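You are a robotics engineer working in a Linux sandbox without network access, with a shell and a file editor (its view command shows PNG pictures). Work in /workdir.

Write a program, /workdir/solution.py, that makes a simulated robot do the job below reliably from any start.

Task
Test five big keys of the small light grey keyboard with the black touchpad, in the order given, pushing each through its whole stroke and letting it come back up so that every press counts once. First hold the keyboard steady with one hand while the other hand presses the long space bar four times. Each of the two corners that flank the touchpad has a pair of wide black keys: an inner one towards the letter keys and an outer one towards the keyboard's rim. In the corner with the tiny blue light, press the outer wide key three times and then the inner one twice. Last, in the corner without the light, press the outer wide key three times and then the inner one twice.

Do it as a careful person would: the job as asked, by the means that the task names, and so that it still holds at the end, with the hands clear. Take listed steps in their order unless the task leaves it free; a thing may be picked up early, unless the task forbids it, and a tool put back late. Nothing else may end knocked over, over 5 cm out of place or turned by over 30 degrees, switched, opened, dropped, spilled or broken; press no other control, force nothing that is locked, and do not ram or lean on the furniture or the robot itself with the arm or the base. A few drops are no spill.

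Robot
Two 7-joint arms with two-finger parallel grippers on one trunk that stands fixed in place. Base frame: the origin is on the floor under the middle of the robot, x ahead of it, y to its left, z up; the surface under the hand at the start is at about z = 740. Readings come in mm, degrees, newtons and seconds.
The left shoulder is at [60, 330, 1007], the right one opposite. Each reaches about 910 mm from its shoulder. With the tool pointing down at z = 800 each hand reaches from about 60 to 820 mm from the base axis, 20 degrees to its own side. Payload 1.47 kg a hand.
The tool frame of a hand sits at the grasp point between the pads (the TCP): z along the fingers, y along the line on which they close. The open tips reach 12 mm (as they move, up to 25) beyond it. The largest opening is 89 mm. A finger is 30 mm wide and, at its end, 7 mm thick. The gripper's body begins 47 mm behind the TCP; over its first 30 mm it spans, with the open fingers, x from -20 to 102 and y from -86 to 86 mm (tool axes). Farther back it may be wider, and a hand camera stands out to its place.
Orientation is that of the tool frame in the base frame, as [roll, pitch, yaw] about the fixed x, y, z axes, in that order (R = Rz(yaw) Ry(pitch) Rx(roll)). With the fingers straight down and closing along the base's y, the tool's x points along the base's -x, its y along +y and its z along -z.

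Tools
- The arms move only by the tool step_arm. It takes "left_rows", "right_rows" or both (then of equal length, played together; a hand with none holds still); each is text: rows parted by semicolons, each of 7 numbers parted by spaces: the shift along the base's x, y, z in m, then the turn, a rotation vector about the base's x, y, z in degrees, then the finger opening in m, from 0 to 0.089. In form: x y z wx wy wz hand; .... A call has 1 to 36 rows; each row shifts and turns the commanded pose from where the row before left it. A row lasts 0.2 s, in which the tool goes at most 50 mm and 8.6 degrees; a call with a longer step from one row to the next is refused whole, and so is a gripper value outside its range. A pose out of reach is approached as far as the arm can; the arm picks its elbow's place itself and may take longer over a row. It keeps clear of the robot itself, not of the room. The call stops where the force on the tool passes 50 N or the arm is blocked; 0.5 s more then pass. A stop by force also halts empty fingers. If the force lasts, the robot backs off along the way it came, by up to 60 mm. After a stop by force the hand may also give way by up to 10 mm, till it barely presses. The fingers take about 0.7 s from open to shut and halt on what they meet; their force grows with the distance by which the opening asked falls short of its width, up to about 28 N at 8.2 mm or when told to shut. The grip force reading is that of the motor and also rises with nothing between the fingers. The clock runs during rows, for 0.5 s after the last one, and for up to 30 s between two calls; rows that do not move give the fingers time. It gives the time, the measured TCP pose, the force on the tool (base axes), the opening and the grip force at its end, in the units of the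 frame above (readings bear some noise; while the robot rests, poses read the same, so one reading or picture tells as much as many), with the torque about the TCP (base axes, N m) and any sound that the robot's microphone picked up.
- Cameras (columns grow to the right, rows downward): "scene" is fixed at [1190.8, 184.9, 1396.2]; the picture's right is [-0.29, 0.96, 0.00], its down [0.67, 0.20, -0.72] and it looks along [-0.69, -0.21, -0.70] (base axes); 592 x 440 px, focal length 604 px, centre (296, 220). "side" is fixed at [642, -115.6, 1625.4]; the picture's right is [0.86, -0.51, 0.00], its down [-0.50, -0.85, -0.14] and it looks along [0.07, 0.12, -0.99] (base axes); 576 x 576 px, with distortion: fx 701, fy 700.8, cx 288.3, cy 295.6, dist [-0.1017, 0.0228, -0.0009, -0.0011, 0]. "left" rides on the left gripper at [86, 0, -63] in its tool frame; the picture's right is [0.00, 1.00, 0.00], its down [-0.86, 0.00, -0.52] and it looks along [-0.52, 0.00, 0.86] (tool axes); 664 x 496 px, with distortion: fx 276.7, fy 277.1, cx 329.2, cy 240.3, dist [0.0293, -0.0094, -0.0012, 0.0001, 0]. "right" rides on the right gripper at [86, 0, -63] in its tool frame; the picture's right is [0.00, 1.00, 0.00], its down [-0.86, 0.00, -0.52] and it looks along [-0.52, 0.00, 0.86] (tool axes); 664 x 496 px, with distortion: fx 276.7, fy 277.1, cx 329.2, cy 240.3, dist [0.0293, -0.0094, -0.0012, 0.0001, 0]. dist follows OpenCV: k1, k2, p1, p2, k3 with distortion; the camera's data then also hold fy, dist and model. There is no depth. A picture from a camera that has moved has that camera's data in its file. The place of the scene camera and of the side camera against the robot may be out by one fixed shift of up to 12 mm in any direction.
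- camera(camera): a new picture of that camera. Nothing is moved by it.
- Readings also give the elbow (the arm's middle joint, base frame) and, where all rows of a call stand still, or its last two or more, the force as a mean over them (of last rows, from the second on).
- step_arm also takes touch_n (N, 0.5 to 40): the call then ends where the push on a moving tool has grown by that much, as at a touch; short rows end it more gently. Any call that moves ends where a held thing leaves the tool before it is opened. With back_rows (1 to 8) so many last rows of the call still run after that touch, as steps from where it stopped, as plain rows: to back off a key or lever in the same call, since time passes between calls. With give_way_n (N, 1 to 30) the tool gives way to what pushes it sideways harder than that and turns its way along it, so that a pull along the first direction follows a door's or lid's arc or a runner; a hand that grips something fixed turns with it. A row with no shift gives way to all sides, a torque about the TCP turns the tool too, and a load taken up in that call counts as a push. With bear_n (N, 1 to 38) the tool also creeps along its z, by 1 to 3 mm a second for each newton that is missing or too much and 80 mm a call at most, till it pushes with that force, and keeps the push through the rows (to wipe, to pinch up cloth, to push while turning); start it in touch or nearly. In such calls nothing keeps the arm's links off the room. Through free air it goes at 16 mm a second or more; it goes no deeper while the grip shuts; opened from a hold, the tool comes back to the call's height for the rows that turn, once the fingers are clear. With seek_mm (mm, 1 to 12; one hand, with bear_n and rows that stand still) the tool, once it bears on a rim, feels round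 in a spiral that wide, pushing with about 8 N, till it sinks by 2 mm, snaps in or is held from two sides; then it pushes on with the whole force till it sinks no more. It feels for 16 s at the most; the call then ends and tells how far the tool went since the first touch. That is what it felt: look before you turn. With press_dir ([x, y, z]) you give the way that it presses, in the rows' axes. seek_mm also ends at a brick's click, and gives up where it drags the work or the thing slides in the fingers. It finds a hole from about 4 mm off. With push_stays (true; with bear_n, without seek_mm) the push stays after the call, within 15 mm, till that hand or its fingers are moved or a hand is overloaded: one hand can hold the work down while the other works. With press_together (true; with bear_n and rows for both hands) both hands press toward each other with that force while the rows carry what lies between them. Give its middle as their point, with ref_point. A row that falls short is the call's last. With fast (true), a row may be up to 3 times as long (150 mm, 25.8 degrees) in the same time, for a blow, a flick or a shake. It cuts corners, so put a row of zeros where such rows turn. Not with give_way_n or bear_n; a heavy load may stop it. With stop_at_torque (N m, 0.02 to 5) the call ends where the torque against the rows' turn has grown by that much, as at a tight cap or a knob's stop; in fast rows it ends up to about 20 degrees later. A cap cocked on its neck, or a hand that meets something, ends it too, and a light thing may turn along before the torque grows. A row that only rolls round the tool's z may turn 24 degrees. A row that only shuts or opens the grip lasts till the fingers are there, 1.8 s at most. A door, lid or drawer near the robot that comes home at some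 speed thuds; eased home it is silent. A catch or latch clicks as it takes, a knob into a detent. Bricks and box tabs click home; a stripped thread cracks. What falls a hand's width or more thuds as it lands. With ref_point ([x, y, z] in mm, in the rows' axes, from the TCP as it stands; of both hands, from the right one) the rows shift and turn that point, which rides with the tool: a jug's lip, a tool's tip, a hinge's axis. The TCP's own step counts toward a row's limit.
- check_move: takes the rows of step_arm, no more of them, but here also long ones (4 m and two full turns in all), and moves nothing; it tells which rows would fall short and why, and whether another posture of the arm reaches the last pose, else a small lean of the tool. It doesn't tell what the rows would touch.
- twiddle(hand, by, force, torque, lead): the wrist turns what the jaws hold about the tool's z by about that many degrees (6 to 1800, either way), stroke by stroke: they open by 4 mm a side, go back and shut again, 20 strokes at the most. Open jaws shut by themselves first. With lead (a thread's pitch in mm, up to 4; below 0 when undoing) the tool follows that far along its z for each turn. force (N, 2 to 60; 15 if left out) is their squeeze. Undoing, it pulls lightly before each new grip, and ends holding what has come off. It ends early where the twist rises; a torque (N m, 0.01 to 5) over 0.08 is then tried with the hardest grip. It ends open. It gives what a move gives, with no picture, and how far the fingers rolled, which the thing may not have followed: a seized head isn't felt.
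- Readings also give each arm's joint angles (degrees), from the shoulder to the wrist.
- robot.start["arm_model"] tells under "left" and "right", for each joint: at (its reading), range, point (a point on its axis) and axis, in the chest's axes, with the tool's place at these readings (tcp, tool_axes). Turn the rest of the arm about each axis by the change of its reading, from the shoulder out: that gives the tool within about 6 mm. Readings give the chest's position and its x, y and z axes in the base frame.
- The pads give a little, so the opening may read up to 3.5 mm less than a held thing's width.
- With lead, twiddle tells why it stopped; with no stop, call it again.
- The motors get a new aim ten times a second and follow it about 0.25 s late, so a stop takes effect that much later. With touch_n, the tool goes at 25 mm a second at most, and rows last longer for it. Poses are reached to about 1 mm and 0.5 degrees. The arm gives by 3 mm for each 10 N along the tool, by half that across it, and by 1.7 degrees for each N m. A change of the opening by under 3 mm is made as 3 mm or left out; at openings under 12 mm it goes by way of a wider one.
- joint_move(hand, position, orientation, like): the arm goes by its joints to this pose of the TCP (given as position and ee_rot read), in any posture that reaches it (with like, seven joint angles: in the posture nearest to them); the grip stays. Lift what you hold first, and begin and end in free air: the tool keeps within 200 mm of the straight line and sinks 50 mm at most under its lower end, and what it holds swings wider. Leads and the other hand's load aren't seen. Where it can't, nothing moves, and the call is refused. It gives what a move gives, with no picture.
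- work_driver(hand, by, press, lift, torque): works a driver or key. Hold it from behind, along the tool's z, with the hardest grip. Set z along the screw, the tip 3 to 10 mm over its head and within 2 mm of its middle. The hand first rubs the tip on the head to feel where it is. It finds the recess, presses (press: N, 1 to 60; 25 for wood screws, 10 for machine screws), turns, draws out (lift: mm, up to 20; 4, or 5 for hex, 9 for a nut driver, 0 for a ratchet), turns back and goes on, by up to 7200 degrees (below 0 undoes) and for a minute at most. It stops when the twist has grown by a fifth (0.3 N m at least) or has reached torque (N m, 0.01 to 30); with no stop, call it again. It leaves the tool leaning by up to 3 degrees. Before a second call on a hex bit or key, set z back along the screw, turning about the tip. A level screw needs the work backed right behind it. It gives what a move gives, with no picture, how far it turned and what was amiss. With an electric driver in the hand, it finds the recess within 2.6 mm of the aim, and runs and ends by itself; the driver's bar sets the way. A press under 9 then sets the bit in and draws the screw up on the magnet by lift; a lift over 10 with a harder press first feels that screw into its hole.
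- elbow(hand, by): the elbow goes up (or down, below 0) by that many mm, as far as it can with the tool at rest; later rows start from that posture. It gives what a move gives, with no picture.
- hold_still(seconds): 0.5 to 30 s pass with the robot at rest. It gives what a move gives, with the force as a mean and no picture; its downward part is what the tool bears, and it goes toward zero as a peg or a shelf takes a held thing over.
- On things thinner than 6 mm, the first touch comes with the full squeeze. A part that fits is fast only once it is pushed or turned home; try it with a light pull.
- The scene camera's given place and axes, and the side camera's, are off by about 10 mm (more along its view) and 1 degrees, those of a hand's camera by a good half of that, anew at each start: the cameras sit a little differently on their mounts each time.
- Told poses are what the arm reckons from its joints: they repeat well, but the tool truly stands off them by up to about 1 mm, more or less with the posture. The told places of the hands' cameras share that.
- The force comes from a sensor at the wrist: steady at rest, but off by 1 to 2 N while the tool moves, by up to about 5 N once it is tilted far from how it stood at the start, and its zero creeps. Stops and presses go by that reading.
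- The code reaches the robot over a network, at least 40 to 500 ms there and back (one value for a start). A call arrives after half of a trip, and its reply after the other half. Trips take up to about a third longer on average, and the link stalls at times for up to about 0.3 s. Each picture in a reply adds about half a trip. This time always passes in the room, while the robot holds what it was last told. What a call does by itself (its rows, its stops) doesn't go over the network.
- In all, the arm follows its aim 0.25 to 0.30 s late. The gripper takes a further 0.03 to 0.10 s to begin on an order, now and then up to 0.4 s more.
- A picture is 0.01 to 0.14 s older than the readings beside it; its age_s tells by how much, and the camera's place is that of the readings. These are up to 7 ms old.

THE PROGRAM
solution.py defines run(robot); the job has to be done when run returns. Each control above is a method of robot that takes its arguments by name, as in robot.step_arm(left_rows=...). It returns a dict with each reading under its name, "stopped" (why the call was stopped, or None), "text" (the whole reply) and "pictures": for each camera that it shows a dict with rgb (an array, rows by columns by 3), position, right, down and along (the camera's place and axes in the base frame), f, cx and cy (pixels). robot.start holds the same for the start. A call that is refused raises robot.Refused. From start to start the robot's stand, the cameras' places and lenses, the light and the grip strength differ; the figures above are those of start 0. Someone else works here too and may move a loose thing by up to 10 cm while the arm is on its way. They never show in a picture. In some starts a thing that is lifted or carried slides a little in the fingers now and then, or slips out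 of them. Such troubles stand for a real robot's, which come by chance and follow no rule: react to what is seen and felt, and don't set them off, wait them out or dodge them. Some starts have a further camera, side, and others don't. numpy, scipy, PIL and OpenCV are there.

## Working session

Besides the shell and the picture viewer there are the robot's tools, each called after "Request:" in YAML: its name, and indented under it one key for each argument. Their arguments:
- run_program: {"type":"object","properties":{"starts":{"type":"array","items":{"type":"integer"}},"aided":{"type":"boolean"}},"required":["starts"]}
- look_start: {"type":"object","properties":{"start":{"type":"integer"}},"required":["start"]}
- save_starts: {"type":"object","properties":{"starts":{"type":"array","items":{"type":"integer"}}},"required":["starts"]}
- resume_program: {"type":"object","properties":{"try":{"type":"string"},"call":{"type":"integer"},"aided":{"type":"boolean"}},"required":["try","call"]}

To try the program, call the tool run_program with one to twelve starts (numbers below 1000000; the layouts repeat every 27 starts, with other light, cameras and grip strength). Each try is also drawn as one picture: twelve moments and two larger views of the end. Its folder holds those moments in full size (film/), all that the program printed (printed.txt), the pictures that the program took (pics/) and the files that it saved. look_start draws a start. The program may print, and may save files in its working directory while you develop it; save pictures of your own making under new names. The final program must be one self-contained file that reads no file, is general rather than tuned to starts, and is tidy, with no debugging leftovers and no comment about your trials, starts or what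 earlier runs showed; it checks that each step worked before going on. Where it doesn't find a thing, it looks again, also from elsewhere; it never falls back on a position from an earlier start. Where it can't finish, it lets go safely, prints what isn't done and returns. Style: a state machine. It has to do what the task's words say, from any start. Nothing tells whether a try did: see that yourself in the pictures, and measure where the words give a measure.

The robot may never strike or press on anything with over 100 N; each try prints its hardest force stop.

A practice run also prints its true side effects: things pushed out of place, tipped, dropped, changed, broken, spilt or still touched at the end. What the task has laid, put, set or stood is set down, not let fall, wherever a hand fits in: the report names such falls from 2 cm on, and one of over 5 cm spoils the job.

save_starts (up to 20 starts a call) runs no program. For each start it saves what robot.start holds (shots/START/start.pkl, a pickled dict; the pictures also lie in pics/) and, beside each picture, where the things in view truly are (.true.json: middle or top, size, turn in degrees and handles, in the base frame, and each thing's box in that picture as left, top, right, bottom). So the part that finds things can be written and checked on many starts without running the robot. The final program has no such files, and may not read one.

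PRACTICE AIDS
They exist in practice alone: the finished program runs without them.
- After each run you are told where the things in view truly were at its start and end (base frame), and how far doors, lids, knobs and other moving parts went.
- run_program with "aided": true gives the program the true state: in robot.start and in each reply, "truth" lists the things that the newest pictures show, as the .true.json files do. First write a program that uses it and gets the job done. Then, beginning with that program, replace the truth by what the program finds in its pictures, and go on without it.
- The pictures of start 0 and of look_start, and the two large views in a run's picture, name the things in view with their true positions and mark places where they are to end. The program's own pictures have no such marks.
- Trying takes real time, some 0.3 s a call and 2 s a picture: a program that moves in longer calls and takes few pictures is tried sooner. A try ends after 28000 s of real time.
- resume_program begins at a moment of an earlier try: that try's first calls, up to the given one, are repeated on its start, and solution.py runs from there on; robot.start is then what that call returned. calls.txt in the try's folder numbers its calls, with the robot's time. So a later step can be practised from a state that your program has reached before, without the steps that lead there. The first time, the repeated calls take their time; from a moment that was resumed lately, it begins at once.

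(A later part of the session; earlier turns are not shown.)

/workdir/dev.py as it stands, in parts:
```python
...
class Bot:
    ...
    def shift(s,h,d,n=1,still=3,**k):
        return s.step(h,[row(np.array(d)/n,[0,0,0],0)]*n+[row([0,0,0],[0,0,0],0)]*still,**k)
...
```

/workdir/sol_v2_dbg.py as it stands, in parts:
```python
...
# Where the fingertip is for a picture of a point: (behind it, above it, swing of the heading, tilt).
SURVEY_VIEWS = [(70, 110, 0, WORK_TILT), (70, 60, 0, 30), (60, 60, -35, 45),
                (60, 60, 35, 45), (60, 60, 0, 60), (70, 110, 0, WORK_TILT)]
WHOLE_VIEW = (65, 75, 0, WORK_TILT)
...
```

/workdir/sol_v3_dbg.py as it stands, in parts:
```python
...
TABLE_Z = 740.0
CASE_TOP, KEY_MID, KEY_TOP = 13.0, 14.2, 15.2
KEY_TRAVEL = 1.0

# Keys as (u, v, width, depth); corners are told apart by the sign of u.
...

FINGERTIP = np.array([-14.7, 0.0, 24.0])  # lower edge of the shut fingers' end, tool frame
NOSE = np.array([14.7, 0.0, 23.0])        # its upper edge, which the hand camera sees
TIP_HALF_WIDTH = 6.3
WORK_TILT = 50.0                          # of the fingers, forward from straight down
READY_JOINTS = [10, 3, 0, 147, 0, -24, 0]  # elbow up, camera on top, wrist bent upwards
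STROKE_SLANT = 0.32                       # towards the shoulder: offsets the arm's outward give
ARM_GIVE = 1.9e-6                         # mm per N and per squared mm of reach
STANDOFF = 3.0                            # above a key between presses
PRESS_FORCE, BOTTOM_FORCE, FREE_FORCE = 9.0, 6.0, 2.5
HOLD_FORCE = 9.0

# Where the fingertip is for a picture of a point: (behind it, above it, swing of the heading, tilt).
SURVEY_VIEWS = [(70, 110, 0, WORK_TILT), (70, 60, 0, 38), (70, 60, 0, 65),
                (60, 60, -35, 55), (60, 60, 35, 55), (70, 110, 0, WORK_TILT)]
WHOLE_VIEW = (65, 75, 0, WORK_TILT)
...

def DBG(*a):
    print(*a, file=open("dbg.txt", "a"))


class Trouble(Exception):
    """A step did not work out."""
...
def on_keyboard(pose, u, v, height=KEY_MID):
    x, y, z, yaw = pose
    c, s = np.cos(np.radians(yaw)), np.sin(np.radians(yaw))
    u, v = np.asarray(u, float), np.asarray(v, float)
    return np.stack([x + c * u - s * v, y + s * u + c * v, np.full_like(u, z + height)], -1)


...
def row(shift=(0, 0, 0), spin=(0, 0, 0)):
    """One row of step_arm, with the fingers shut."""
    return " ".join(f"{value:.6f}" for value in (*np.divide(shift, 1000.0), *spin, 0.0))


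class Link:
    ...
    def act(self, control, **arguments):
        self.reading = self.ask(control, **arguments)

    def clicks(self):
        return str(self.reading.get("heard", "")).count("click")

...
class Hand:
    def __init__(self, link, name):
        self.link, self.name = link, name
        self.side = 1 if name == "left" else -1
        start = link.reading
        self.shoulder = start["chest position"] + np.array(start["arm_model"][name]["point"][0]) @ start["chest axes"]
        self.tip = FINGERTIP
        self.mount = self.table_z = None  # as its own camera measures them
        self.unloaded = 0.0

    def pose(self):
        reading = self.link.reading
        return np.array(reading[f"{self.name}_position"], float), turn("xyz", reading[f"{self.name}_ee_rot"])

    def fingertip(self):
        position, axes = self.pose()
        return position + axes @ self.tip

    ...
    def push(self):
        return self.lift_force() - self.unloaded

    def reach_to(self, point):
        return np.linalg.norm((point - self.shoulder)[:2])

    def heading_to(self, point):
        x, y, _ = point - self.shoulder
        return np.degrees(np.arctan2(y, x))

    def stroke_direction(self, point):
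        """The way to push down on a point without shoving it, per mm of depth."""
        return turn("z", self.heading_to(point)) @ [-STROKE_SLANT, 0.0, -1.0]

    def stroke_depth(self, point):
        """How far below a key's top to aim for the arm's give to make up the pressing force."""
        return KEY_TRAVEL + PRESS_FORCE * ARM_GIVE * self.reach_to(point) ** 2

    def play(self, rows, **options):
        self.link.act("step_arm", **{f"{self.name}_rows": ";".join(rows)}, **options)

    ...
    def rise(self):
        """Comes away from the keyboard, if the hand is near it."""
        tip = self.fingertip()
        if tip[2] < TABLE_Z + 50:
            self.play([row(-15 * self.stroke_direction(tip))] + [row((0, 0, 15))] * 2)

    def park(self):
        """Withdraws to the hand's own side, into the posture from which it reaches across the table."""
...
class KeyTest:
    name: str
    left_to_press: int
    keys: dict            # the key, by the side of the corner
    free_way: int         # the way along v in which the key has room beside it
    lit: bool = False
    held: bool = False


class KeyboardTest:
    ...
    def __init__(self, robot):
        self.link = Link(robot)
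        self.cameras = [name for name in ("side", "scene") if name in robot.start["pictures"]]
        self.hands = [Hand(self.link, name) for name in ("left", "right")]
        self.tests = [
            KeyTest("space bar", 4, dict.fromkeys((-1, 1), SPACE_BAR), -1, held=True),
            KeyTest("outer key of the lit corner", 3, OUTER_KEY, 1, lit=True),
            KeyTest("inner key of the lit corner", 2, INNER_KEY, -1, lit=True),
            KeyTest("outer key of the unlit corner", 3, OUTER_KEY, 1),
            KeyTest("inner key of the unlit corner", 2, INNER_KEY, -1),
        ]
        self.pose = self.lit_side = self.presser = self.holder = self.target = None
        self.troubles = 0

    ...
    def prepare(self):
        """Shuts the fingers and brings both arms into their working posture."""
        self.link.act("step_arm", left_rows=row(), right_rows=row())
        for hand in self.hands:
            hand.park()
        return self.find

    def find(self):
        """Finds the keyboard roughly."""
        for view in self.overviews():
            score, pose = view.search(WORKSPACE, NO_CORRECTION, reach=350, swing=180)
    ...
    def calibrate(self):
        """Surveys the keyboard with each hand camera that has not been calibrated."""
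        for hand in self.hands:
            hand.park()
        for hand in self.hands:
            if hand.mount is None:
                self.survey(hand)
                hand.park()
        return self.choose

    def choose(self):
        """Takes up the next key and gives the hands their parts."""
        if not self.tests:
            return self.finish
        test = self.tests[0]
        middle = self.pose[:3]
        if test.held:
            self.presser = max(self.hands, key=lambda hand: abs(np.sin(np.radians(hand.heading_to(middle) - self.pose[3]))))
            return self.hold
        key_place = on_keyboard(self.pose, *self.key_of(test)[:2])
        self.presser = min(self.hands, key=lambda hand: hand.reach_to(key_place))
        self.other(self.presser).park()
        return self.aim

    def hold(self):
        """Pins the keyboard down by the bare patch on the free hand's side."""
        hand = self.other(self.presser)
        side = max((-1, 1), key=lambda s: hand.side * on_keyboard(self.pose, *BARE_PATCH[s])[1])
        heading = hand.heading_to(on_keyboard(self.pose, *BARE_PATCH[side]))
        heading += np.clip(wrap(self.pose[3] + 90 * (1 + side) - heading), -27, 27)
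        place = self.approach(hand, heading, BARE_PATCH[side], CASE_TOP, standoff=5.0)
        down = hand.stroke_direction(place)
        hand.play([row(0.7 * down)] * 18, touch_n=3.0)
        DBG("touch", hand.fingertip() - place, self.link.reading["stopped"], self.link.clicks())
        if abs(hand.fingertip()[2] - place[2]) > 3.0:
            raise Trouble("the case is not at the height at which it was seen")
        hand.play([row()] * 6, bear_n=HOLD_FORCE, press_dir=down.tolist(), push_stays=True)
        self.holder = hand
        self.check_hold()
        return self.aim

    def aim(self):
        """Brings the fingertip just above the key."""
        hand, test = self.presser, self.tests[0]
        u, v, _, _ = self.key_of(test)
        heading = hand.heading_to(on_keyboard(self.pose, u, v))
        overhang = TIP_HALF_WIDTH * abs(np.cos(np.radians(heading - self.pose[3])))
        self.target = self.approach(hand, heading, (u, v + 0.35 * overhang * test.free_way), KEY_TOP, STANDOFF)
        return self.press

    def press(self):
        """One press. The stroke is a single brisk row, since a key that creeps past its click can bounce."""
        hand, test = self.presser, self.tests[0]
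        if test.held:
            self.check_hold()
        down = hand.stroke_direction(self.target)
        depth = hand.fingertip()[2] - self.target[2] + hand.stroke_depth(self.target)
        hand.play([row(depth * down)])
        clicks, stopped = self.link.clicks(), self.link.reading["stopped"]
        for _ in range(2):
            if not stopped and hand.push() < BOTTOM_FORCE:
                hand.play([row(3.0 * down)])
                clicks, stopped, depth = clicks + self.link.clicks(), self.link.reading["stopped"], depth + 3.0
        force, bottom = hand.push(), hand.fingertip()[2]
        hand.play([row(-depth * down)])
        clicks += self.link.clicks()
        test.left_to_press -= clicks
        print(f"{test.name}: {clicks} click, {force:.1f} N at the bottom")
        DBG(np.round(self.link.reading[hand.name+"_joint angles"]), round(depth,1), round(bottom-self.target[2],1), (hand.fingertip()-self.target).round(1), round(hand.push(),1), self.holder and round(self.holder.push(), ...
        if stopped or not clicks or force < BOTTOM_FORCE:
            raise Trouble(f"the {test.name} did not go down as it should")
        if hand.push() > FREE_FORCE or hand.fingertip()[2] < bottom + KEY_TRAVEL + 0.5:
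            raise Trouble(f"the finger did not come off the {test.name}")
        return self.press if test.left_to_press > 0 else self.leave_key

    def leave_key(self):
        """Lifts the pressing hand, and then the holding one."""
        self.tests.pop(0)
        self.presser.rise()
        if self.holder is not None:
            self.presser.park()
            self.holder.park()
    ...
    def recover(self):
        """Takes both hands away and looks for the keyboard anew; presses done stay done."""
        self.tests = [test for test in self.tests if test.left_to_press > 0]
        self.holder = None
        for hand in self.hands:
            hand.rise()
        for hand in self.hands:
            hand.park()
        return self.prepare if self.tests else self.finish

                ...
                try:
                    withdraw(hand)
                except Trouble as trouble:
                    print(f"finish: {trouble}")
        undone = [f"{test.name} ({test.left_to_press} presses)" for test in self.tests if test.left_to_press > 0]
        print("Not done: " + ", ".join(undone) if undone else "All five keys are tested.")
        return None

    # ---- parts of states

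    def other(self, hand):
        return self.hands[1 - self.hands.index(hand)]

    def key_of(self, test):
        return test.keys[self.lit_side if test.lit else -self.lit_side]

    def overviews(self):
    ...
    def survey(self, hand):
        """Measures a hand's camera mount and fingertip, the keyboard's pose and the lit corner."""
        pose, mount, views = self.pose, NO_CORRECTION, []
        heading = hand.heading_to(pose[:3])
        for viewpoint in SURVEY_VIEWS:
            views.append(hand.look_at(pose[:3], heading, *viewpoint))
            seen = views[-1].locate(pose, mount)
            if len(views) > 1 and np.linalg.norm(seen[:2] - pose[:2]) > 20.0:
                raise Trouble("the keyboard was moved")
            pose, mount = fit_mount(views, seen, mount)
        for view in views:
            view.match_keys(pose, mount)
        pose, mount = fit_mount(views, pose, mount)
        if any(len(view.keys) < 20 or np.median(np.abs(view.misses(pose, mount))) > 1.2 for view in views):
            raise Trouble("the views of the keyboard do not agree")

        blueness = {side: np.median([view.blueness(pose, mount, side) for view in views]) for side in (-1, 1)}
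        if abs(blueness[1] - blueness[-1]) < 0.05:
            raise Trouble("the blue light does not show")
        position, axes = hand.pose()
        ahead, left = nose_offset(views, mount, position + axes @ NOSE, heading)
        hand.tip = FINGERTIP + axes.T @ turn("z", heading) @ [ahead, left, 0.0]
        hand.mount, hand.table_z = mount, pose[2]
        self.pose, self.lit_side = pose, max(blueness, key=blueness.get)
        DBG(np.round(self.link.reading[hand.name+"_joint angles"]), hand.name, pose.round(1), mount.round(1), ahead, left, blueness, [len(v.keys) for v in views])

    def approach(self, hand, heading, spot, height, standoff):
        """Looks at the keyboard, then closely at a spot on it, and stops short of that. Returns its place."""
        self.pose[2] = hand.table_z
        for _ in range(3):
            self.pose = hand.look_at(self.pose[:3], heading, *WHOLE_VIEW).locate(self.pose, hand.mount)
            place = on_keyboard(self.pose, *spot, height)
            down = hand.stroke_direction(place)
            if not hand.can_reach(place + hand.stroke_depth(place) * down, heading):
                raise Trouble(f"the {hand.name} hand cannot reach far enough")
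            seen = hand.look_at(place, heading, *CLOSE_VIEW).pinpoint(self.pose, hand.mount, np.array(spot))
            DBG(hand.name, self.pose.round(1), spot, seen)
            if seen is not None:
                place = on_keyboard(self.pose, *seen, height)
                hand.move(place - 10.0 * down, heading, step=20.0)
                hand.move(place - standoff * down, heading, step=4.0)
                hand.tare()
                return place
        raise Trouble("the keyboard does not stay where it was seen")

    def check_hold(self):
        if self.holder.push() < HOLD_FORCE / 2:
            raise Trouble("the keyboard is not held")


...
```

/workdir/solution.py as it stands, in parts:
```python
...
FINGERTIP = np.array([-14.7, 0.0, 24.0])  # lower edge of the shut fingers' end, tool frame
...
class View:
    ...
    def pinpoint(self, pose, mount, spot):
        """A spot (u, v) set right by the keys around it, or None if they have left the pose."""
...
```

```bash
cd /workdir && python3 - <<'E'
import re
s=open('sol_v3_dbg.py').read()
def rep(a,b):
    global s
    assert s.count(a)==1,(a,s.count(a))
    s=s.replace(a,b)
rep('def DBG(*a):\n    print(*a, file=open("dbg.txt", "a"))\n\n\n','')
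s=re.sub(r'\n *DBG\(.*','',s)
rep('''SURVEY_VIEWS = [(70, 110, 0, WORK_TILT), (70, 60, 0, 38), (70, 60, 0, 65),
                (60, 60, -35, 55), (60, 60, 35, 55), (70, 110, 0, WORK_TILT)]''',
'''SURVEY_VIEWS = [(70, 110, 0, WORK_TILT), (70, 60, 0, 30), (60, 60, -35, 45),
                (60, 60, 35, 45), (60, 60, 0, 60), (70, 110, 0, WORK_TILT)]''')
rep('''CASE_TOP, KEY_MID, KEY_TOP = 13.0, 14.2, 15.2
KEY_TRAVEL = 1.0
''','''CASE_TOP = 13.0
KEY_MID = 14.2     # height of the keys' outlines, as a camera sees them
KEY_BOTTOM = 13.5  # height of a fingertip that has pushed a key right down
KEY_TRAVEL = 1.0
''')
a=s.index('FINGERTIP = np.array'); b=s.index('# Where the fingertip is for a picture')
s=s[:a]+'''FINGERTIP = np.array([-14.7, 0.0, 24.0])   # lower edge of the shut fingers' end, tool frame
NOSE = np.array([14.7, 0.0, 23.0])         # its upper edge, which the hand camera sees
TIP_HALF_WIDTH = 6.3
WORK_TILT = 50.0                           # of the fingers, forward from straight down
READY_JOINTS = [10, 3, 0, 147, 0, -24, 0]  # elbow up, camera on top, wrist not wound
STROKE_SLANT = 0.32                        # towards the shoulder: offsets the arm's outward give
ARM_GIVE = 1.9e-6                          # mm per N and per squared mm of reach
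STANDOFF = 3.2                             # above a key's bottom; a short run-up keeps the tap light
PRESS_FORCE, BOTTOM_FORCE, FREE_FORCE = 8.5, 6.0, 2.5
HOLD_FORCE = 9.0

'''+s[b:]
rep('''        self.mount = self.table_z = None  # as its own camera measures them
''','''        self.mount = self.table_z = None  # as its own camera measures them
        self.height_error = 0.0           # a felt height less the seen one
''')
rep('''    def stroke_depth(self, point):
        """How far below a key's top to aim for the arm's give to make up the pressing force."""
        return KEY_TRAVEL + PRESS_FORCE * ARM_GIVE * self.reach_to(point) ** 2
''','''    def overtravel(self, point):
        """How far below a key's bottom to aim for the arm's give to make up the pressing force."""
        return PRESS_FORCE * ARM_GIVE * self.reach_to(point) ** 2
''')
rep('place + hand.stroke_depth(place) * down','place + hand.overtravel(place) * down')
rep('''        self.link.act("step_arm", left_rows=row(), right_rows=row())
        for hand in self.hands:
            hand.park()
''','''        self.link.act("step_arm", left_rows=row(), right_rows=row())
        for hand in self.hands:
            if self.link.reading[f"{hand.name}_grip_width"] > 2.0:
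                raise Trouble(f"the {hand.name} fingers did not shut")
            hand.park()
''')
a=s.index('    def choose(self):'); b=s.index('    def hold(self):')
s=s[:a]+'''    def choose(self):
        """Takes up the next key and gives the hands their parts."""
        self.test = next((test for test in self.tests if test.counted < test.presses), None)
        if self.test is None:
            return self.finish
        if self.test.held:
            self.presser = max(self.hands, key=lambda hand: self.squareness(hand.heading_to(self.pose[:3])))
            return self.hold
        key_place = on_keyboard(self.pose, *self.key_middle())
        self.presser = min(self.hands, key=lambda hand: hand.reach_to(key_place))
        self.other(self.presser).park()
        return self.aim

'''+s[b:]
rep('''            raise Trouble("the case is not at the height at which it was seen")
''','''            raise Trouble("the case is not at the height at which it was seen")
''')
a=s.index('    def aim(self):'); b=s.index('    # ---- parts of states')
s=s[:a]+'''    def aim(self):
        """Brings the fingertip just above the key, shifted so that its edge misses the neighbours."""
        hand = self.presser
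        u, v = self.key_middle()
        heading = hand.heading_to(on_keyboard(self.pose, u, v))
        overhang = TIP_HALF_WIDTH * np.sqrt(1.0 - self.squareness(heading) ** 2)
        self.target = self.approach(hand, heading, (u, v + 0.35 * overhang * self.test.free_way), KEY_BOTTOM, STANDOFF)
        return self.press

    def press(self):
        """One press. The stroke is a single brisk row, since a key that creeps past its click can bounce."""
        hand, test = self.presser, self.test
        if test.held:
            self.check_hold()
        down, rest = hand.stroke_direction(self.target), hand.fingertip()[2]
        depth = rest - self.target[2] + hand.overtravel(self.target)
        self.stroke(depth * down)
        for _ in range(2):
            if hand.push() < BOTTOM_FORCE:
                self.stroke(3.0 * down)
                depth += 3.0
        force, bottom = hand.push(), hand.fingertip()[2]
        if force < BOTTOM_FORCE or test.counted == test.released:
            raise Trouble(f"the {test.name} did not go down as it should")

        self.stroke(-(depth + bottom + STANDOFF - rest) * down)
        if hand.push() > FREE_FORCE or hand.fingertip()[2] < bottom + KEY_TRAVEL + 0.3:
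            raise Trouble(f"the finger did not come off the {test.name}")
        print(f"{test.name}: press {test.counted} of {test.presses}, {force:.1f} N at the bottom")
        hand.height_error += bottom - self.target[2]
        self.target[2] = bottom
        return self.press if test.counted < test.presses else self.leave_key

    def leave_key(self):
        """Lifts the pressing hand, and then the holding one."""
        self.presser.rise()
        if self.test.held:
            self.presser.park()
            self.other(self.presser).park()
        return self.choose

    def recover(self):
        """Takes both hands away to look and calibrate anew; presses done stay done."""
        for hand in self.hands:
            hand.rise()
            hand.mount = None
        return self.prepare if any(test.counted < test.presses for test in self.tests) else self.finish

    def finish(self):
        """Leaves the hands clear and tells how far the job got."""
        for withdraw in (Hand.rise, Hand.park):
            for hand in self.hands:
                try:
                    withdraw(hand)
                except Trouble as trouble:
                    print(f"finish: {trouble}")
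        amiss = [f"{test.name} clicked {test.counted} times instead of {test.presses}"
                 for test in self.tests if test.counted != test.presses]
        print("Not done as asked: " + "; ".join(amiss) if amiss else "All five keys are tested.")
        return None

'''+s[b:]
rep('''        if force < BOTTOM_FORCE or test.counted == test.released:''','''        if force < BOTTOM_FORCE or test.counted == before:''')
rep('''        down, rest = hand.stroke_direction(self.target), hand.fingertip()[2]
''','''        down, rest, before = hand.stroke_direction(self.target), hand.fingertip()[2], test.counted
''')
rep('''    def key_of(self, test):
        return test.keys[self.lit_side if test.lit else -self.lit_side]
''','''    def key_middle(self):
        return self.test.keys[self.lit_side if self.test.lit else -self.lit_side][:2]

    def squareness(self, heading):
        """1 for a heading across the rows of keys, 0 for one along them."""
        return abs(np.sin(np.radians(heading - self.pose[3])))
''')
rep('''    name: str
    left_to_press: int
''','''    name: str
    presses: int
''')
rep('''    held: bool = False
''','''    held: bool = False
    counted: int = 0      # clicks heard so far
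''')
rep('self.pose = self.lit_side = self.presser = self.holder = self.target = None','self.pose = self.lit_side = self.test = self.presser = self.target = None')
rep('''        self.holder = hand
''','')
rep('''    def check_hold(self):
        if self.holder.push() < HOLD_FORCE / 2:
''','''    def stroke(self, shift):
        """Moves the pressing finger by one row and counts the clicks."""
        self.presser.play([row(shift)])
        self.test.counted += self.link.clicks()
        if self.link.reading["stopped"]:
            raise Trouble(f"the finger was stopped on the {self.test.name}")

    def check_hold(self):
        if self.other(self.presser).push() < HOLD_FORCE / 2:
''')
rep('''        for hand in self.hands:
            hand.park()
        for hand in self.hands:
            if hand.mount is None:
                self.survey(hand)
                hand.park()
''','''        for hand in self.hands:
            hand.park()
        for hand in self.hands:
            self.survey(hand)
            hand.park()
''')
rep('"""Surveys the keyboard with each hand camera that has not been calibrated."""','"""Surveys the keyboard with each hand camera."""')
rep('''            hand.rise()
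            hand.mount = None
''','''            hand.rise()
''')
rep('hand.mount, hand.table_z = mount, pose[2]','hand.mount, hand.table_z, hand.height_error = mount, pose[2], 0.0')
rep('''                place = on_keyboard(self.pose, *seen, height)
''','''                place = on_keyboard(self.pose, *seen, height + hand.height_error)
''')
open('sol_v4.py','w').write(s)
E
sed -n '/^class Hand/,$p' sol_v4.py; python3 -m pyflakes sol_v4.py 2>&1 | head; awk 'length>120' sol_v4.py
```

```text
class Hand:
    def __init__(self, link, name):
        self.link, self.name = link, name
        self.side = 1 if name == "left" else -1
        start = link.reading
        self.shoulder = start["chest position"] + np.array(start["arm_model"][name]["point"][0]) @ start["chest axes"]
        self.tip = FINGERTIP
        self.mount = self.table_z = None  # as its own camera measures them
        self.height_error = 0.0           # a felt height less the seen one
        self.unloaded = 0.0

    def pose(self):
        reading = self.link.reading
        return np.array(reading[f"{self.name}_position"], float), turn("xyz", reading[f"{self.name}_ee_rot"])

    def fingertip(self):
        position, axes = self.pose()
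        return position + axes @ self.tip

    def lift_force(self):
        reading = self.link.reading
        return reading.get(f"{self.name}_mean force", reading[f"{self.name}_ft_force"])[2]

    def tare(self):
        self.unloaded = self.lift_force()

    def push(self):
        return self.lift_force() - self.unloaded

    def reach_to(self, point):
        return np.linalg.norm((point - self.shoulder)[:2])

    def heading_to(self, point):
        x, y, _ = point - self.shoulder
        return np.degrees(np.arctan2(y, x))

    def stroke_direction(self, point):
        """The way to push down on a point without shoving it, per mm of depth."""
        return turn("z", self.heading_to(point)) @ [-STROKE_SLANT, 0.0, -1.0]

    def overtravel(self, point):
        """How far below a key's bottom to aim for the arm's give to make up the pressing force."""
        return PRESS_FORCE * ARM_GIVE * self.reach_to(point) ** 2

    def play(self, rows, **options):
        self.link.act("step_arm", **{f"{self.name}_rows": ";".join(rows)}, **options)

    def way_to(self, point, heading, tilt):
        position, axes = self.pose()
        goal = attitude(heading, tilt)
        return point - goal @ self.tip - position, Rotation.from_matrix(goal @ axes.T).as_rotvec(degrees=True)

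    def can_reach(self, point, heading, tilt=WORK_TILT):
        reply = self.link.ask("check_move", **{f"{self.name}_rows": row(*self.way_to(point, heading, tilt))})
        return f"{self.name} hand would fall short" not in reply["text"]

    def move(self, point, heading, tilt=WORK_TILT, step=35.0):
        """Takes the fingertip straight to a point in free air and lets it settle."""
        shift, spin = self.way_to(point, heading, tilt)
        count = int(max(np.linalg.norm(shift) / step, np.linalg.norm(spin) / 8.0)) + 1
        self.play([row(shift / count, spin / count)] * count + [row()] * 2)
        if self.link.reading["stopped"] or np.linalg.norm(self.fingertip() - point) > 4.0:
            raise Trouble(f"the {self.name} hand did not get where it should")

    def rise(self):
        """Comes away from the keyboard, if the hand is near it."""
        tip = self.fingertip()
        if tip[2] < TABLE_Z + 50:
            self.play([row(-15 * self.stroke_direction(tip))] + [row((0, 0, 15))] * 2)

    def park(self):
        """Withdraws to the hand's own side, into the posture from which it reaches across the table."""
        self.rise()
        point, axes = np.array([620.0, 250.0 * self.side, TABLE_Z + 200]), attitude(-10.0 * self.side, 55.0)
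        shift = point - self.fingertip()
        if np.linalg.norm(shift) > 10.0:
            self.play([row(shift / 10)] * 10)
        if np.abs(np.subtract(self.link.reading[f"{self.name}_joint angles"], READY_JOINTS)).max() > 10.0:
            self.link.act("joint_move", hand=self.name, position=(point - axes @ self.tip).tolist(),
                          orientation=Rotation.from_matrix(axes).as_euler("xyz", degrees=True).tolist(),
                          like=READY_JOINTS)
        if np.linalg.norm(self.fingertip() - point) > 10.0:
            raise Trouble(f"the {self.name} hand did not get to its parking place")

    def look_at(self, point, heading, behind, above, swing, tilt):
        self.move(point + turn("z", heading + swing) @ [-behind, 0.0, above], heading + swing, tilt)
        return self.link.view(self.name)


# ---------------------------------------------------------------- the job

@dataclass
class KeyTest:
    name: str
    presses: int
    keys: dict            # the key, by the side of the corner
    free_way: int         # the way along v in which the key has room beside it
    lit: bool = False
    held: bool = False
    counted: int = 0      # clicks heard so far


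class KeyboardTest:
    """A state machine: each state is a method that returns the next one."""

    def __init__(self, robot):
        self.link = Link(robot)
        self.cameras = [name for name in ("side", "scene") if name in robot.start["pictures"]]
        self.hands = [Hand(self.link, name) for name in ("left", "right")]
        self.tests = [
            KeyTest("space bar", 4, dict.fromkeys((-1, 1), SPACE_BAR), -1, held=True),
            KeyTest("outer key of the lit corner", 3, OUTER_KEY, 1, lit=True),
            KeyTest("inner key of the lit corner", 2, INNER_KEY, -1, lit=True),
            KeyTest("outer key of the unlit corner", 3, OUTER_KEY, 1),
            KeyTest("inner key of the unlit corner", 2, INNER_KEY, -1),
        ]
        self.pose = self.lit_side = self.test = self.presser = self.target = None
        self.troubles = 0

    def run(self):
        state = self.prepare
        while state is not None:
            try:
                state = state()
            except Trouble as trouble:
                print(f"{state.__name__}: {trouble}")
                self.troubles += 1
                state = self.recover if self.troubles < MAX_TROUBLES else self.finish

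    # ---- states

    def prepare(self):
        """Shuts the fingers and brings both arms into their working posture."""
        self.link.act("step_arm", left_rows=row(), right_rows=row())
        for hand in self.hands:
            if self.link.reading[f"{hand.name}_grip_width"] > 2.0:
                raise Trouble(f"the {hand.name} fingers did not shut")
            hand.park()
        return self.find

    def find(self):
        """Finds the keyboard roughly."""
        for view in self.overviews():
            score, pose = view.search(WORKSPACE, NO_CORRECTION, reach=350, swing=180)
            if score > 0.3:
                self.pose = pose
                return self.calibrate
        raise Trouble("no camera shows the keyboard")

    def calibrate(self):
        """Surveys the keyboard with each hand camera."""
        for hand in self.hands:
            hand.park()
        for hand in self.hands:
            self.survey(hand)
            hand.park()
        return self.choose

    def choose(self):
        """Takes up the next key and gives the hands their parts."""
        self.test = next((test for test in self.tests if test.counted < test.presses), None)
        if self.test is None:
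            return self.finish
        if self.test.held:
            self.presser = max(self.hands, key=lambda hand: self.squareness(hand.heading_to(self.pose[:3])))
            return self.hold
        key_place = on_keyboard(self.pose, *self.key_middle())
        self.presser = min(self.hands, key=lambda hand: hand.reach_to(key_place))
        self.other(self.presser).park()
        return self.aim

    def hold(self):
        """Pins the keyboard down by the bare patch on the free hand's side."""
        hand = self.other(self.presser)
        side = max((-1, 1), key=lambda s: hand.side * on_keyboard(self.pose, *BARE_PATCH[s])[1])
        heading = hand.heading_to(on_keyboard(self.pose, *BARE_PATCH[side]))
        heading += np.clip(wrap(self.pose[3] + 90 * (1 + side) - heading), -27, 27)
        place = self.approach(hand, heading, BARE_PATCH[side], CASE_TOP, standoff=5.0)
        down = hand.stroke_direction(place)
        hand.play([row(0.7 * down)] * 18, touch_n=3.0)
        if abs(hand.fingertip()[2] - place[2]) > 3.0:
            raise Trouble("the case is not at the height at which it was seen")
        hand.play([row()] * 6, bear_n=HOLD_FORCE, press_dir=down.tolist(), push_stays=True)
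        self.check_hold()
        return self.aim

    def aim(self):
        """Brings the fingertip just above the key, shifted so that its edge misses the neighbours."""
        hand = self.presser
        u, v = self.key_middle()
        heading = hand.heading_to(on_keyboard(self.pose, u, v))
        overhang = TIP_HALF_WIDTH * np.sqrt(1.0 - self.squareness(heading) ** 2)
        self.target = self.approach(hand, heading, (u, v + 0.35 * overhang * self.test.free_way), KEY_BOTTOM, STANDOFF)
        return self.press

    def press(self):
        """One press. The stroke is a single brisk row, since a key that creeps past its click can bounce."""
        hand, test = self.presser, self.test
        if test.held:
            self.check_hold()
        down, rest, before = hand.stroke_direction(self.target), hand.fingertip()[2], test.counted
        depth = rest - self.target[2] + hand.overtravel(self.target)
        self.stroke(depth * down)
        for _ in range(2):
            if hand.push() < BOTTOM_FORCE:
                self.stroke(3.0 * down)
                depth += 3.0
        force, bottom = hand.push(), hand.fingertip()[2]
        if force < BOTTOM_FORCE or test.counted == before:
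            raise Trouble(f"the {test.name} did not go down as it should")

        self.stroke(-(depth + bottom + STANDOFF - rest) * down)
        if hand.push() > FREE_FORCE or hand.fingertip()[2] < bottom + KEY_TRAVEL + 0.3:
            raise Trouble(f"the finger did not come off the {test.name}")
        print(f"{test.name}: press {test.counted} of {test.presses}, {force:.1f} N at the bottom")
        hand.height_error += bottom - self.target[2]
        self.target[2] = bottom
        return self.press if test.counted < test.presses else self.leave_key

    def leave_key(self):
        """Lifts the pressing hand, and then the holding one."""
        self.presser.rise()
        if self.test.held:
            self.presser.park()
            self.other(self.presser).park()
        return self.choose

    def recover(self):
        """Takes both hands away to look and calibrate anew; presses done stay done."""
        for hand in self.hands:
            hand.rise()
        return self.prepare if any(test.counted < test.presses for test in self.tests) else self.finish

    def finish(self):
        """Leaves the hands clear and tells how far the job got."""
        for withdraw in (Hand.rise, Hand.park):
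            for hand in self.hands:
                try:
                    withdraw(hand)
                except Trouble as trouble:
                    print(f"finish: {trouble}")
        amiss = [f"{test.name} clicked {test.counted} times instead of {test.presses}"
                 for test in self.tests if test.counted != test.presses]
        print("Not done as asked: " + "; ".join(amiss) if amiss else "All five keys are tested.")
        return None

    # ---- parts of states

    def other(self, hand):
        return self.hands[1 - self.hands.index(hand)]

    def key_middle(self):
        return self.test.keys[self.lit_side if self.test.lit else -self.lit_side][:2]

    def squareness(self, heading):
        """1 for a heading across the rows of keys, 0 for one along them."""
        return abs(np.sin(np.radians(heading - self.pose[3])))

    def overviews(self):
        """Pictures of the table: from the fixed cameras, then from the hands at several places."""
        for camera in self.cameras:
            yield self.link.view(camera)
        for hand in self.hands:
            for y, heading in ((130.0, -20.0), (250.0, 10.0)):
                hand.move(np.array([640.0, y * hand.side, TABLE_Z + 170]), heading * hand.side, 45.0)
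                yield self.link.view(hand.name)
            hand.park()

    def survey(self, hand):
        """Measures a hand's camera mount and fingertip, the keyboard's pose and the lit corner."""
        pose, mount, views = self.pose, NO_CORRECTION, []
        heading = hand.heading_to(pose[:3])
        for viewpoint in SURVEY_VIEWS:
            views.append(hand.look_at(pose[:3], heading, *viewpoint))
            seen = views[-1].locate(pose, mount)
            if len(views) > 1 and np.linalg.norm(seen[:2] - pose[:2]) > 20.0:
                raise Trouble("the keyboard was moved")
            pose, mount = fit_mount(views, seen, mount)
        for view in views:
            view.match_keys(pose, mount)
        pose, mount = fit_mount(views, pose, mount)
        if any(len(view.keys) < 20 or np.median(np.abs(view.misses(pose, mount))) > 1.2 for view in views):
            raise Trouble("the views of the keyboard do not agree")

        blueness = {side: np.median([view.blueness(pose, mount, side) for view in views]) for side in (-1, 1)}
        if abs(blueness[1] - blueness[-1]) < 0.05:
            raise Trouble("the blue light does not show")
        position, axes = hand.pose()
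        ahead, left = nose_offset(views, mount, position + axes @ NOSE, heading)
        hand.tip = FINGERTIP + axes.T @ turn("z", heading) @ [ahead, left, 0.0]
        hand.mount, hand.table_z, hand.height_error = mount, pose[2], 0.0
        self.pose, self.lit_side = pose, max(blueness, key=blueness.get)

    def approach(self, hand, heading, spot, height, standoff):
        """Looks at the keyboard, then closely at a spot on it, and stops short of that. Returns its place."""
        self.pose[2] = hand.table_z
        for _ in range(3):
            self.pose = hand.look_at(self.pose[:3], heading, *WHOLE_VIEW).locate(self.pose, hand.mount)
            place = on_keyboard(self.pose, *spot, height)
            down = hand.stroke_direction(place)
            if not hand.can_reach(place + hand.overtravel(place) * down, heading):
                raise Trouble(f"the {hand.name} hand cannot reach far enough")
            seen = hand.look_at(place, heading, *CLOSE_VIEW).pinpoint(self.pose, hand.mount, np.array(spot))
            if seen is not None:
                place = on_keyboard(self.pose, *seen, height + hand.height_error)
                hand.move(place - 10.0 * down, heading, step=20.0)
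                hand.move(place - standoff * down, heading, step=4.0)
                hand.tare()
                return place
        raise Trouble("the keyboard does not stay where it was seen")

    def stroke(self, shift):
        """Moves the pressing finger by one row and counts the clicks."""
        self.presser.play([row(shift)])
        self.test.counted += self.link.clicks()
        if self.link.reading["stopped"]:
            raise Trouble(f"the finger was stopped on the {self.test.name}")

    def check_hold(self):
        if self.other(self.presser).push() < HOLD_FORCE / 2:
            raise Trouble("the keyboard is not held")


def run(robot):
    KeyboardTest(robot).run()
python3.13: No module named pyflakes
```

```bash
cd /workdir && sed '/^def run(robot):/,$d' sol_v4.py > solution.py && cat >> solution.py <<'E'
def DBG(*a): print(*a, file=open("dbg.txt", "a"))
class Exp(KeyboardTest):
    def approach(self, hand, heading, spot, height, standoff):
        place = super().approach(hand, heading, spot, height, standoff)
        view = self.link.view(hand.name)
        seen = view.pinpoint(self.pose, hand.mount, np.array(spot))
        got = on_keyboard(self.pose, *seen, height) - place if seen is not None else None
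        DBG("look", hand.name, np.round(spot), view.keys_in_view, len(view.keys), None if got is None else got[:2].round(1), np.round(self.link.reading[hand.name + "_joint angles"]).astype(int), round(hand.height_error, 1))
        return place
    def stroke(self, shift):
        z0 = self.presser.fingertip()[2]
        super().stroke(shift)
        if shift[2] < -4: DBG("s %.1f %.1f %.1f" % (z0 - self.presser.fingertip()[2], -shift[2], self.presser.push()))
    def survey(self, hand):
        super().survey(hand)
        DBG("survey", hand.name, self.pose.round(1), (hand.tip - FINGERTIP).round(1), np.round(self.link.reading[hand.name + "_joint angles"]).astype(int))
print_ = print
def run(robot):
    global print
    print = lambda *a, **k: print_(*a, **k) if k or "press " not in str(a[0]) else None
    Exp(robot).run()
E
```

```text
(no output)
```

Request:
run_program:
  starts: [0,101,13]
  aided: true

```text
start 0: the program ran to its end; ended at 170 s after 125 calls; force stops 0; side effects: none; picture: runs/021_start0/film.png
truly, at the start (base frame, mm): mini keyboard middle [804.0, -47.0, 746.0], turned -124.0 degrees; space key middle [772.0, -26.0, 754.0], slid to -0.0 (shut 0.0, open 1.0); play key middle [859.0, -24.0, 754.0], slid to -0.0 (shut 0.0, open 1.0); stop key middle [845.0, -18.0, 754.0], slid to -0.0 (shut 0.0, open 1.0); copy key middle [803.0, -107.0, 754.0], slid to -0.0 (shut 0.0, open 1.0); mute key middle [792.0, -96.0, 754.0], slid to -0.0 (shut 0.0, open 1.0); memory stick middle [615.0, -382.0, 775.0], turned -90.0 degrees; usb hub middle [615.0, -410.0, 749.0], turned -90.0 degrees; reversing camera lead middle [733.0, -127.0, 744.0]; up arrow key middle [746.0, -82.0, 754.0], slid to -0.0 (shut 0.0, open 1.0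); slash key middle [754.0, -88.0, 754.0], slid to -0.0 (shut 0.0, open 1.0); touch screen middle [791.0, -333.0, 765.0], turned -94.0 degrees; close bracket key middle [762.0, -93.0, 754.0], slid to -0.0 (shut 0.0, open 1.0); enter key middle [745.0, -66.0, 754.0], slid to -0.0 (shut 0.0, open 1.0); forward arrow key middle [752.0, -73.0, 754.0], slid to -0.0 (shut 0.0, open 1.0); equals key middle [770.0, -98.0, 754.0], slid to -0.0 (shut 0.0, open 1.0)
truly, at the end (base frame, mm): mini keyboard middle [804.0, -47.0, 746.0], turned -124.0 degrees; space key middle [772.0, -26.0, 754.0], slid to -0.0 (shut 0.0, open 1.0); play key middle [859.0, -24.0, 754.0], slid to -0.0 (shut 0.0, open 1.0); stop key middle [845.0, -18.0, 754.0], slid to -0.0 (shut 0.0, open 1.0); copy key middle [803.0, -107.0, 754.0], slid to -0.0 (shut 0.0, open 1.0); mute key middle [792.0, -96.0, 754.0], slid to -0.0 (shut 0.0, open 1.0); memory stick middle [615.0, -382.0, 775.0], turned -90.0 degrees; usb hub middle [615.0, -410.0, 749.0], turned -90.0 degrees; reversing camera lead middle [733.0, -127.0, 744.0]; touch screen middle [791.0, -333.0, 765.0], turned -94.0 degrees; up arrow key middle [746.0, -82.0, 754.0], slid to -0.0 (shut 0.0, open 1.0); slash key middle [754.0, -88.0, 754.0], slid to -0.0 (shut 0.0, open 1.0); close bracket key middle [762.0, -93.0, 754.0], slid to -0.0 (shut 0.0, open 1.0); equals key middle [770.0, -98.0, 754.0], slid to -0.0 (shut 0.0, open 1.0); forward arrow key middle [752.0, -73.0, 754.0], slid to -0.0 (shut 0.0, open 1.0); enter key middle [745.0, -66.0, 754.0], slid to -0.0 (shut 0.0, open 1.0)
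truly, parts that move: space key slides from 0 (shut) to 1 (open) mm: -0 at the start, -0 to 1 on the way, -0 at the end; play key slides from 0 (shut) to 1 (open) mm: -0 at the start, -0 to 1 on the way, -0 at the end; stop key slides from 0 (shut) to 1 (open) mm: -0 at the start, -0 to 1 on the way, -0 at the end; copy key slides from 0 (shut) to 1 (open) mm: -0 at the start, -0 to 1 on the way, -0 at the end; mute key slides from 0 (shut) to 1 (open) mm: -0 at the start, -0 to 1 on the way, -0 at the end; up arrow key slides from 0 (shut) to 1 (open) mm: -0 at the start, -0 to -0 on the way, -0 at the end; slash key slides from 0 (shut) to 1 (open) mm: -0 at the start, -0 to -0 on the way, -0 at the end; close bracket key slides from 0 (shut) to 1 (open) mm: -0 at the start, -0 to -0 on the way, -0 at the end
All five keys are tested.

start 101: the program ran to its end; ended at 183 s after 131 calls; force stops 0; side effects: none; picture: runs/021_start101/film.png
truly, at the start (base frame, mm): mini keyboard middle [704.0, -47.0, 746.0], turned -124.0 degrees; space key middle [672.0, -26.0, 754.0], slid to -0.0 (shut 0.0, open 1.0); play key middle [759.0, -24.0, 754.0], slid to -0.0 (shut 0.0, open 1.0); stop key middle [745.0, -18.0, 754.0], slid to -0.0 (shut 0.0, open 1.0); copy key middle [703.0, -107.0, 754.0], slid to -0.0 (shut 0.0, open 1.0); mute key middle [692.0, -96.0, 754.0], slid to -0.0 (shut 0.0, open 1.0); memory stick middle [515.0, -382.0, 775.0], turned -90.0 degrees; usb hub middle [515.0, -410.0, 749.0], turned -90.0 degrees; fn key middle [688.0, -2.0, 754.0], slid to -0.0 (shut 0.0, open 1.0); alt key middle [696.0, 9.0, 754.0], slid to -0.0 (shut 0.0, open 1.0); ctrl key middle [704.0, 21.0, 754.0], slid to -0.0 (shut 0.0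, open 1.0); del key middle [657.0, -49.0, 754.0], slid to -0.0 (shut 0.0, open 1.0); letter c key middle [703.0, 1.0, 754.0], slid to -0.0 (shut 0.0, open 1.0); letter v key middle [696.0, -8.0, 754.0], slid to -0.0 (shut 0.0, open 1.0); letter x key middle [709.0, 10.0, 754.0], slid to -0.0 (shut 0.0, open 1.0); letter b key middle [690.0, -17.0, 754.0], slid to -0.0 (shut 0.0, open 1.0)
truly, at the end (base frame, mm): mini keyboard middle [705.0, -47.0, 746.0], turned -124.0 degrees; space key middle [673.0, -25.0, 754.0], slid to -0.0 (shut 0.0, open 1.0); play key middle [759.0, -24.0, 754.0], slid to -0.0 (shut 0.0, open 1.0); stop key middle [745.0, -18.0, 754.0], slid to -0.0 (shut 0.0, open 1.0); copy key middle [704.0, -106.0, 754.0], slid to -0.0 (shut 0.0, open 1.0); mute key middle [693.0, -96.0, 754.0], slid to -0.0 (shut 0.0, open 1.0); touch screen middle [691.0, -333.0, 765.0], turned -94.0 degrees; memory stick middle [515.0, -382.0, 775.0], turned -90.0 degrees; reversing camera lead middle [633.0, -127.0, 744.0]; equals key middle [671.0, -98.0, 754.0], slid to -0.0 (shut 0.0, open 1.0); close bracket key middle [663.0, -93.0, 754.0], slid to -0.0 (shut 0.0, open 1.0); slash key middle [655.0, -87.0, 754.0], slid to -0.0 (shut 0.0, open 1.0); up arrow key middle [647.0, -82.0, 754.0], slid to -0.0 (shut 0.0, open 1.0); minus key middle [677.0, -89.0, 754.0], slid to -0.0 (shut 0.0, open 1.0); open bracket key middle [669.0, -83.0, 754.0], slid to -0.0 (shut 0.0, open 1.0); quote key middle [661.0, -78.0, 754.0], slid to -0.0 (shut 0.0, open 1.0)
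truly, parts that move: space key slides from 0 (shut) to 1 (open) mm: -0 at the start, -0 to 1 on the way, -0 at the end; play key slides from 0 (shut) to 1 (open) mm: -0 at the start, -0 to 1 on the way, -0 at the end; stop key slides from 0 (shut) to 1 (open) mm: -0 at the start, -0 to 1 on the way, -0 at the end; copy key slides from 0 (shut) to 1 (open) mm: -0 at the start, -0 to 1 on the way, -0 at the end; mute key slides from 0 (shut) to 1 (open) mm: -0 at the start, -0 to 1 on the way, -0 at the end; fn key slides from 0 (shut) to 1 (open) mm: -0 at the start, -0 to -0 on the way, -0 at the end; alt key slides from 0 (shut) to 1 (open) mm: -0 at the start, -0 to -0 on the way, -0 at the end; ctrl key slides from 0 (shut) to 1 (open) mm: -0 at the start, -0 to -0 on the way, -0 at the end
All five keys are tested.

start 13: the program ran to its end; ended at 175 s after 130 calls; force stops 0; side effects: none; picture: runs/021_start13/film.png
truly, at the start (base frame, mm): mini keyboard middle [754.0, 3.0, 746.0], turned -124.0 degrees; space key middle [722.0, 24.0, 754.0], slid to -0.0 (shut 0.0, open 1.0); play key middle [809.0, 26.0, 754.0], slid to -0.0 (shut 0.0, open 1.0); stop key middle [795.0, 32.0, 754.0], slid to -0.0 (shut 0.0, open 1.0); copy key middle [753.0, -57.0, 754.0], slid to -0.0 (shut 0.0, open 1.0); mute key middle [742.0, -46.0, 754.0], slid to -0.0 (shut 0.0, open 1.0); memory stick middle [565.0, -332.0, 775.0], turned -90.0 degrees; reversing camera lead middle [683.0, -77.0, 744.0]; usb hub middle [565.0, -360.0, 749.0], turned -90.0 degrees; up arrow key middle [696.0, -32.0, 754.0], slid to -0.0 (shut 0.0, open 1.0); slash key middle [704.0, -38.0, 754.0], slid to -0.0 (shut 0.0, open 1.0); close bracket key middle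 [712.0, -43.0, 754.0], slid to -0.0 (shut 0.0, open 1.0); enter key middle [695.0, -16.0, 754.0], slid to -0.0 (shut 0.0, open 1.0); forward arrow key middle [702.0, -23.0, 754.0], slid to -0.0 (shut 0.0, open 1.0); equals key middle [720.0, -48.0, 754.0], slid to -0.0 (shut 0.0, open 1.0); quote key middle [710.0, -28.0, 754.0], slid to -0.0 (shut 0.0, open 1.0)
truly, at the end (base frame, mm): mini keyboard middle [755.0, 3.0, 746.0], turned -124.0 degrees; space key middle [723.0, 24.0, 754.0], slid to -0.0 (shut 0.0, open 1.0); play key middle [810.0, 26.0, 754.0], slid to -0.0 (shut 0.0, open 1.0); stop key middle [796.0, 32.0, 754.0], slid to -0.0 (shut 0.0, open 1.0); copy key middle [754.0, -57.0, 754.0], slid to -0.0 (shut 0.0, open 1.0); mute key middle [743.0, -46.0, 754.0], slid to -0.0 (shut 0.0, open 1.0); memory stick middle [565.0, -332.0, 775.0], turned -90.0 degrees; touch screen middle [741.0, -283.0, 765.0], turned -94.0 degrees; usb hub middle [565.0, -360.0, 749.0], turned -90.0 degrees; reversing camera lead middle [683.0, -77.0, 744.0]; coiled black cable middle [808.0, 153.0, 747.0]; ctrl key middle [754.0, 71.0, 754.0], slid to -0.0 (shut 0.0, open 1.0); equals key middle [721.0, -48.0, 754.0], slid to -0.0 (shut 0.0, open 1.0); close bracket key middle [713.0, -43.0, 754.0], slid to -0.0 (shut 0.0, open 1.0); slash key middle [705.0, -38.0, 754.0], slid to -0.0 (shut 0.0, open 1.0); alt key middle [746.0, 59.0, 754.0], slid to -0.0 (shut 0.0, open 1.0)
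truly, parts that move: space key slides from 0 (shut) to 1 (open) mm: -0 at the start, -0 to 1 on the way, -0 at the end; play key slides from 0 (shut) to 1 (open) mm: -0 at the start, -0 to 1 on the way, -0 at the end; stop key slides from 0 (shut) to 1 (open) mm: -0 at the start, -0 to 1 on the way, -0 at the end; copy key slides from 0 (shut) to 1 (open) mm: -0 at the start, -0 to 1 on the way, -0 at the end; mute key slides from 0 (shut) to 1 (open) mm: -0 at the start, -0 to 1 on the way, -0 at the end; up arrow key slides from 0 (shut) to 1 (open) mm: -0 at the start, -0 to -0 on the way, -0 at the end; slash key slides from 0 (shut) to 1 (open) mm: -0 at the start, -0 to -0 on the way, -0 at the end; close bracket key slides from 0 (shut) to 1 (open) mm: -0 at the start, -0 to -0 on the way, -0 at the end
All five keys are tested.
```

```bash
cd /workdir && for s in 0 101 13; do echo == $s; grep -v "^s " runs/021_start$s/dbg.txt | tr -s ' '; grep "^s " runs/021_start$s/dbg.txt | awk '{printf "%s/%s/%s ", $2,$3,$4}'; echo; done; python3 - <<'E'
import glob,cv2,numpy as np
fs=sorted(glob.glob('/workdir/runs/021_start0/pics/*.png'))
fs=[f for f in fs if 'left' in f or 'right' in f][-18:][2::3]
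ims=[cv2.resize(cv2.imread(f)[60:440,110:550],None,fx=.9,fy=.9) for f in fs]
cv2.imwrite('/workdir/v/standoff.png',np.vstack([np.hstack(ims[:3]),np.hstack(ims[3:])]))
E
```

```text
== 0
survey left [ 803.8 -46.9 740.2 -123.9] [-0.3 0. -0.4] [ 27 42 0 97 -1 -10 2]
survey right [ 803.6 -47.9 740.1 -123.1] [-1. 1. -1.2] [ 18 37 6 107 17 -15 -18]
look right [64. 14.] 52 51 [ 0.6 -0.8] [-26 72 48 86 -58 3 -5] 0.0
look left [ 0. -39.] 45 36 [-0.2 0. ] [ 26 60 3 82 8 -13 -9] 0.0
look right [-50. 35.] 3 3 None [ 24 74 -3 54 19 2 -15] 0.0
look right [-47. 16.] 3 2 None [ 25 70 -2 62 19 -2 -16] -0.1
look right [50. 34.] 49 48 [ 0.5 -1. ] [ 14 57 6 88 16 -16 -19] -0.1
look right [47. 16.] 43 41 [ 0.4 -1.2] [ 16 56 5 91 15 -17 -16] -0.1
3.4/13.8/9.2 1.7/11.9/6.9 4.4/14.6/8.3 2.3/12.7/7.2 3.9/15.6/8.0 2.9/14.8/7.8 2.9/14.8/8.0 3.1/14.5/9.3 3.3/14.7/7.8 2.3/12.0/7.5 3.5/13.2/8.5 3.5/13.2/7.3 3.3/12.7/7.9 2.3/11.8/9.2 
== 101
survey left [ 704.6 -46.7 740.2 -124.4] [-0.3 -0.5 -0.4] [ 27 30 6 120 9 -20 -9]
survey right [ 704. -46.8 740.1 -123.8] [-0. 0.7 -0. ] [ 29 25 -8 130 -8 -25 9]
look right [64. 14.] 50 48 [ 0.3 -0. ] [-17 52 24 106 -70 -21 21] 0.0
look left [ 0. -38.] 44 39 [0. 0.4] [ 23 49 12 107 16 -27 -20] 0.0
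look right [-50. 35.] 2 2 None [ 22 55 3 93 4 -18 -6] 0.0
look right [-47. 16.] 1 1 None [ 24 53 2 96 5 -20 -6] 0.5
look right [50. 34.] 45 44 [ 0. -0.6] [ 19 45 1 115 2 -29 -2] 0.6
look right [47. 16.] 43 41 [ 0.1 -0.3] [ 21 44 0 117 2 -30 -1] 0.5
3.2/11.6/7.2 2.9/10.6/7.4 3.2/11.4/7.5 3.6/11.9/7.8 2.8/12.7/9.1 3.3/12.8/9.2 2.4/11.9/7.9 3.6/12.7/9.0 2.3/11.6/7.9 3.5/10.8/7.9 2.6/10.3/6.8 2.3/9.8/6.7 3.5/10.9/8.9 2.5/9.8/6.2 
== 13
survey left [ 755.6 3.2 739.8 -124. ] [ 0.8 -1. 1. ] [ 23 33 4 115 9 -18 -10]
survey right [ 753.3 2.9 740.7 -123.8] [-1. -0.5 -1.2] [ 22 33 8 114 16 -18 -17]
look right [64. 14.] 54 46 [0.2 0.1] [-24 68 46 93 -62 -2 0] 0.0
look left [ 0. -39.] 39 30 [-0.3 -0.3] [ 19 51 10 102 13 -23 -17] 0.0
look left [-50. 33.] 3 3 None [ 23 62 1 77 14 -10 -13] 0.4
look left [-47. 17.] 5 5 [-0.1 0.4] [ 22 59 3 84 11 -13 -12] 0.6
look right [50. 35.] 50 42 [ 0.2 -0.5] [ 16 53 10 97 17 -21 -22] 0.0
look right [47. 16.] 47 39 [ 0.1 -0.7] [ 18 52 9 99 15 -22 -19] -0.2
2.7/11.7/8.5 2.6/11.3/7.4 3.6/12.2/7.2 3.4/11.9/8.0 2.8/13.8/9.4 2.3/12.9/8.5 3.9/14.3/8.8 3.0/13.4/9.8 3.0/13.3/8.4 3.9/12.4/7.8 2.1/11.4/7.6 3.6/12.6/7.6 3.6/12.3/7.2 2.1/11.0/7.3 
```

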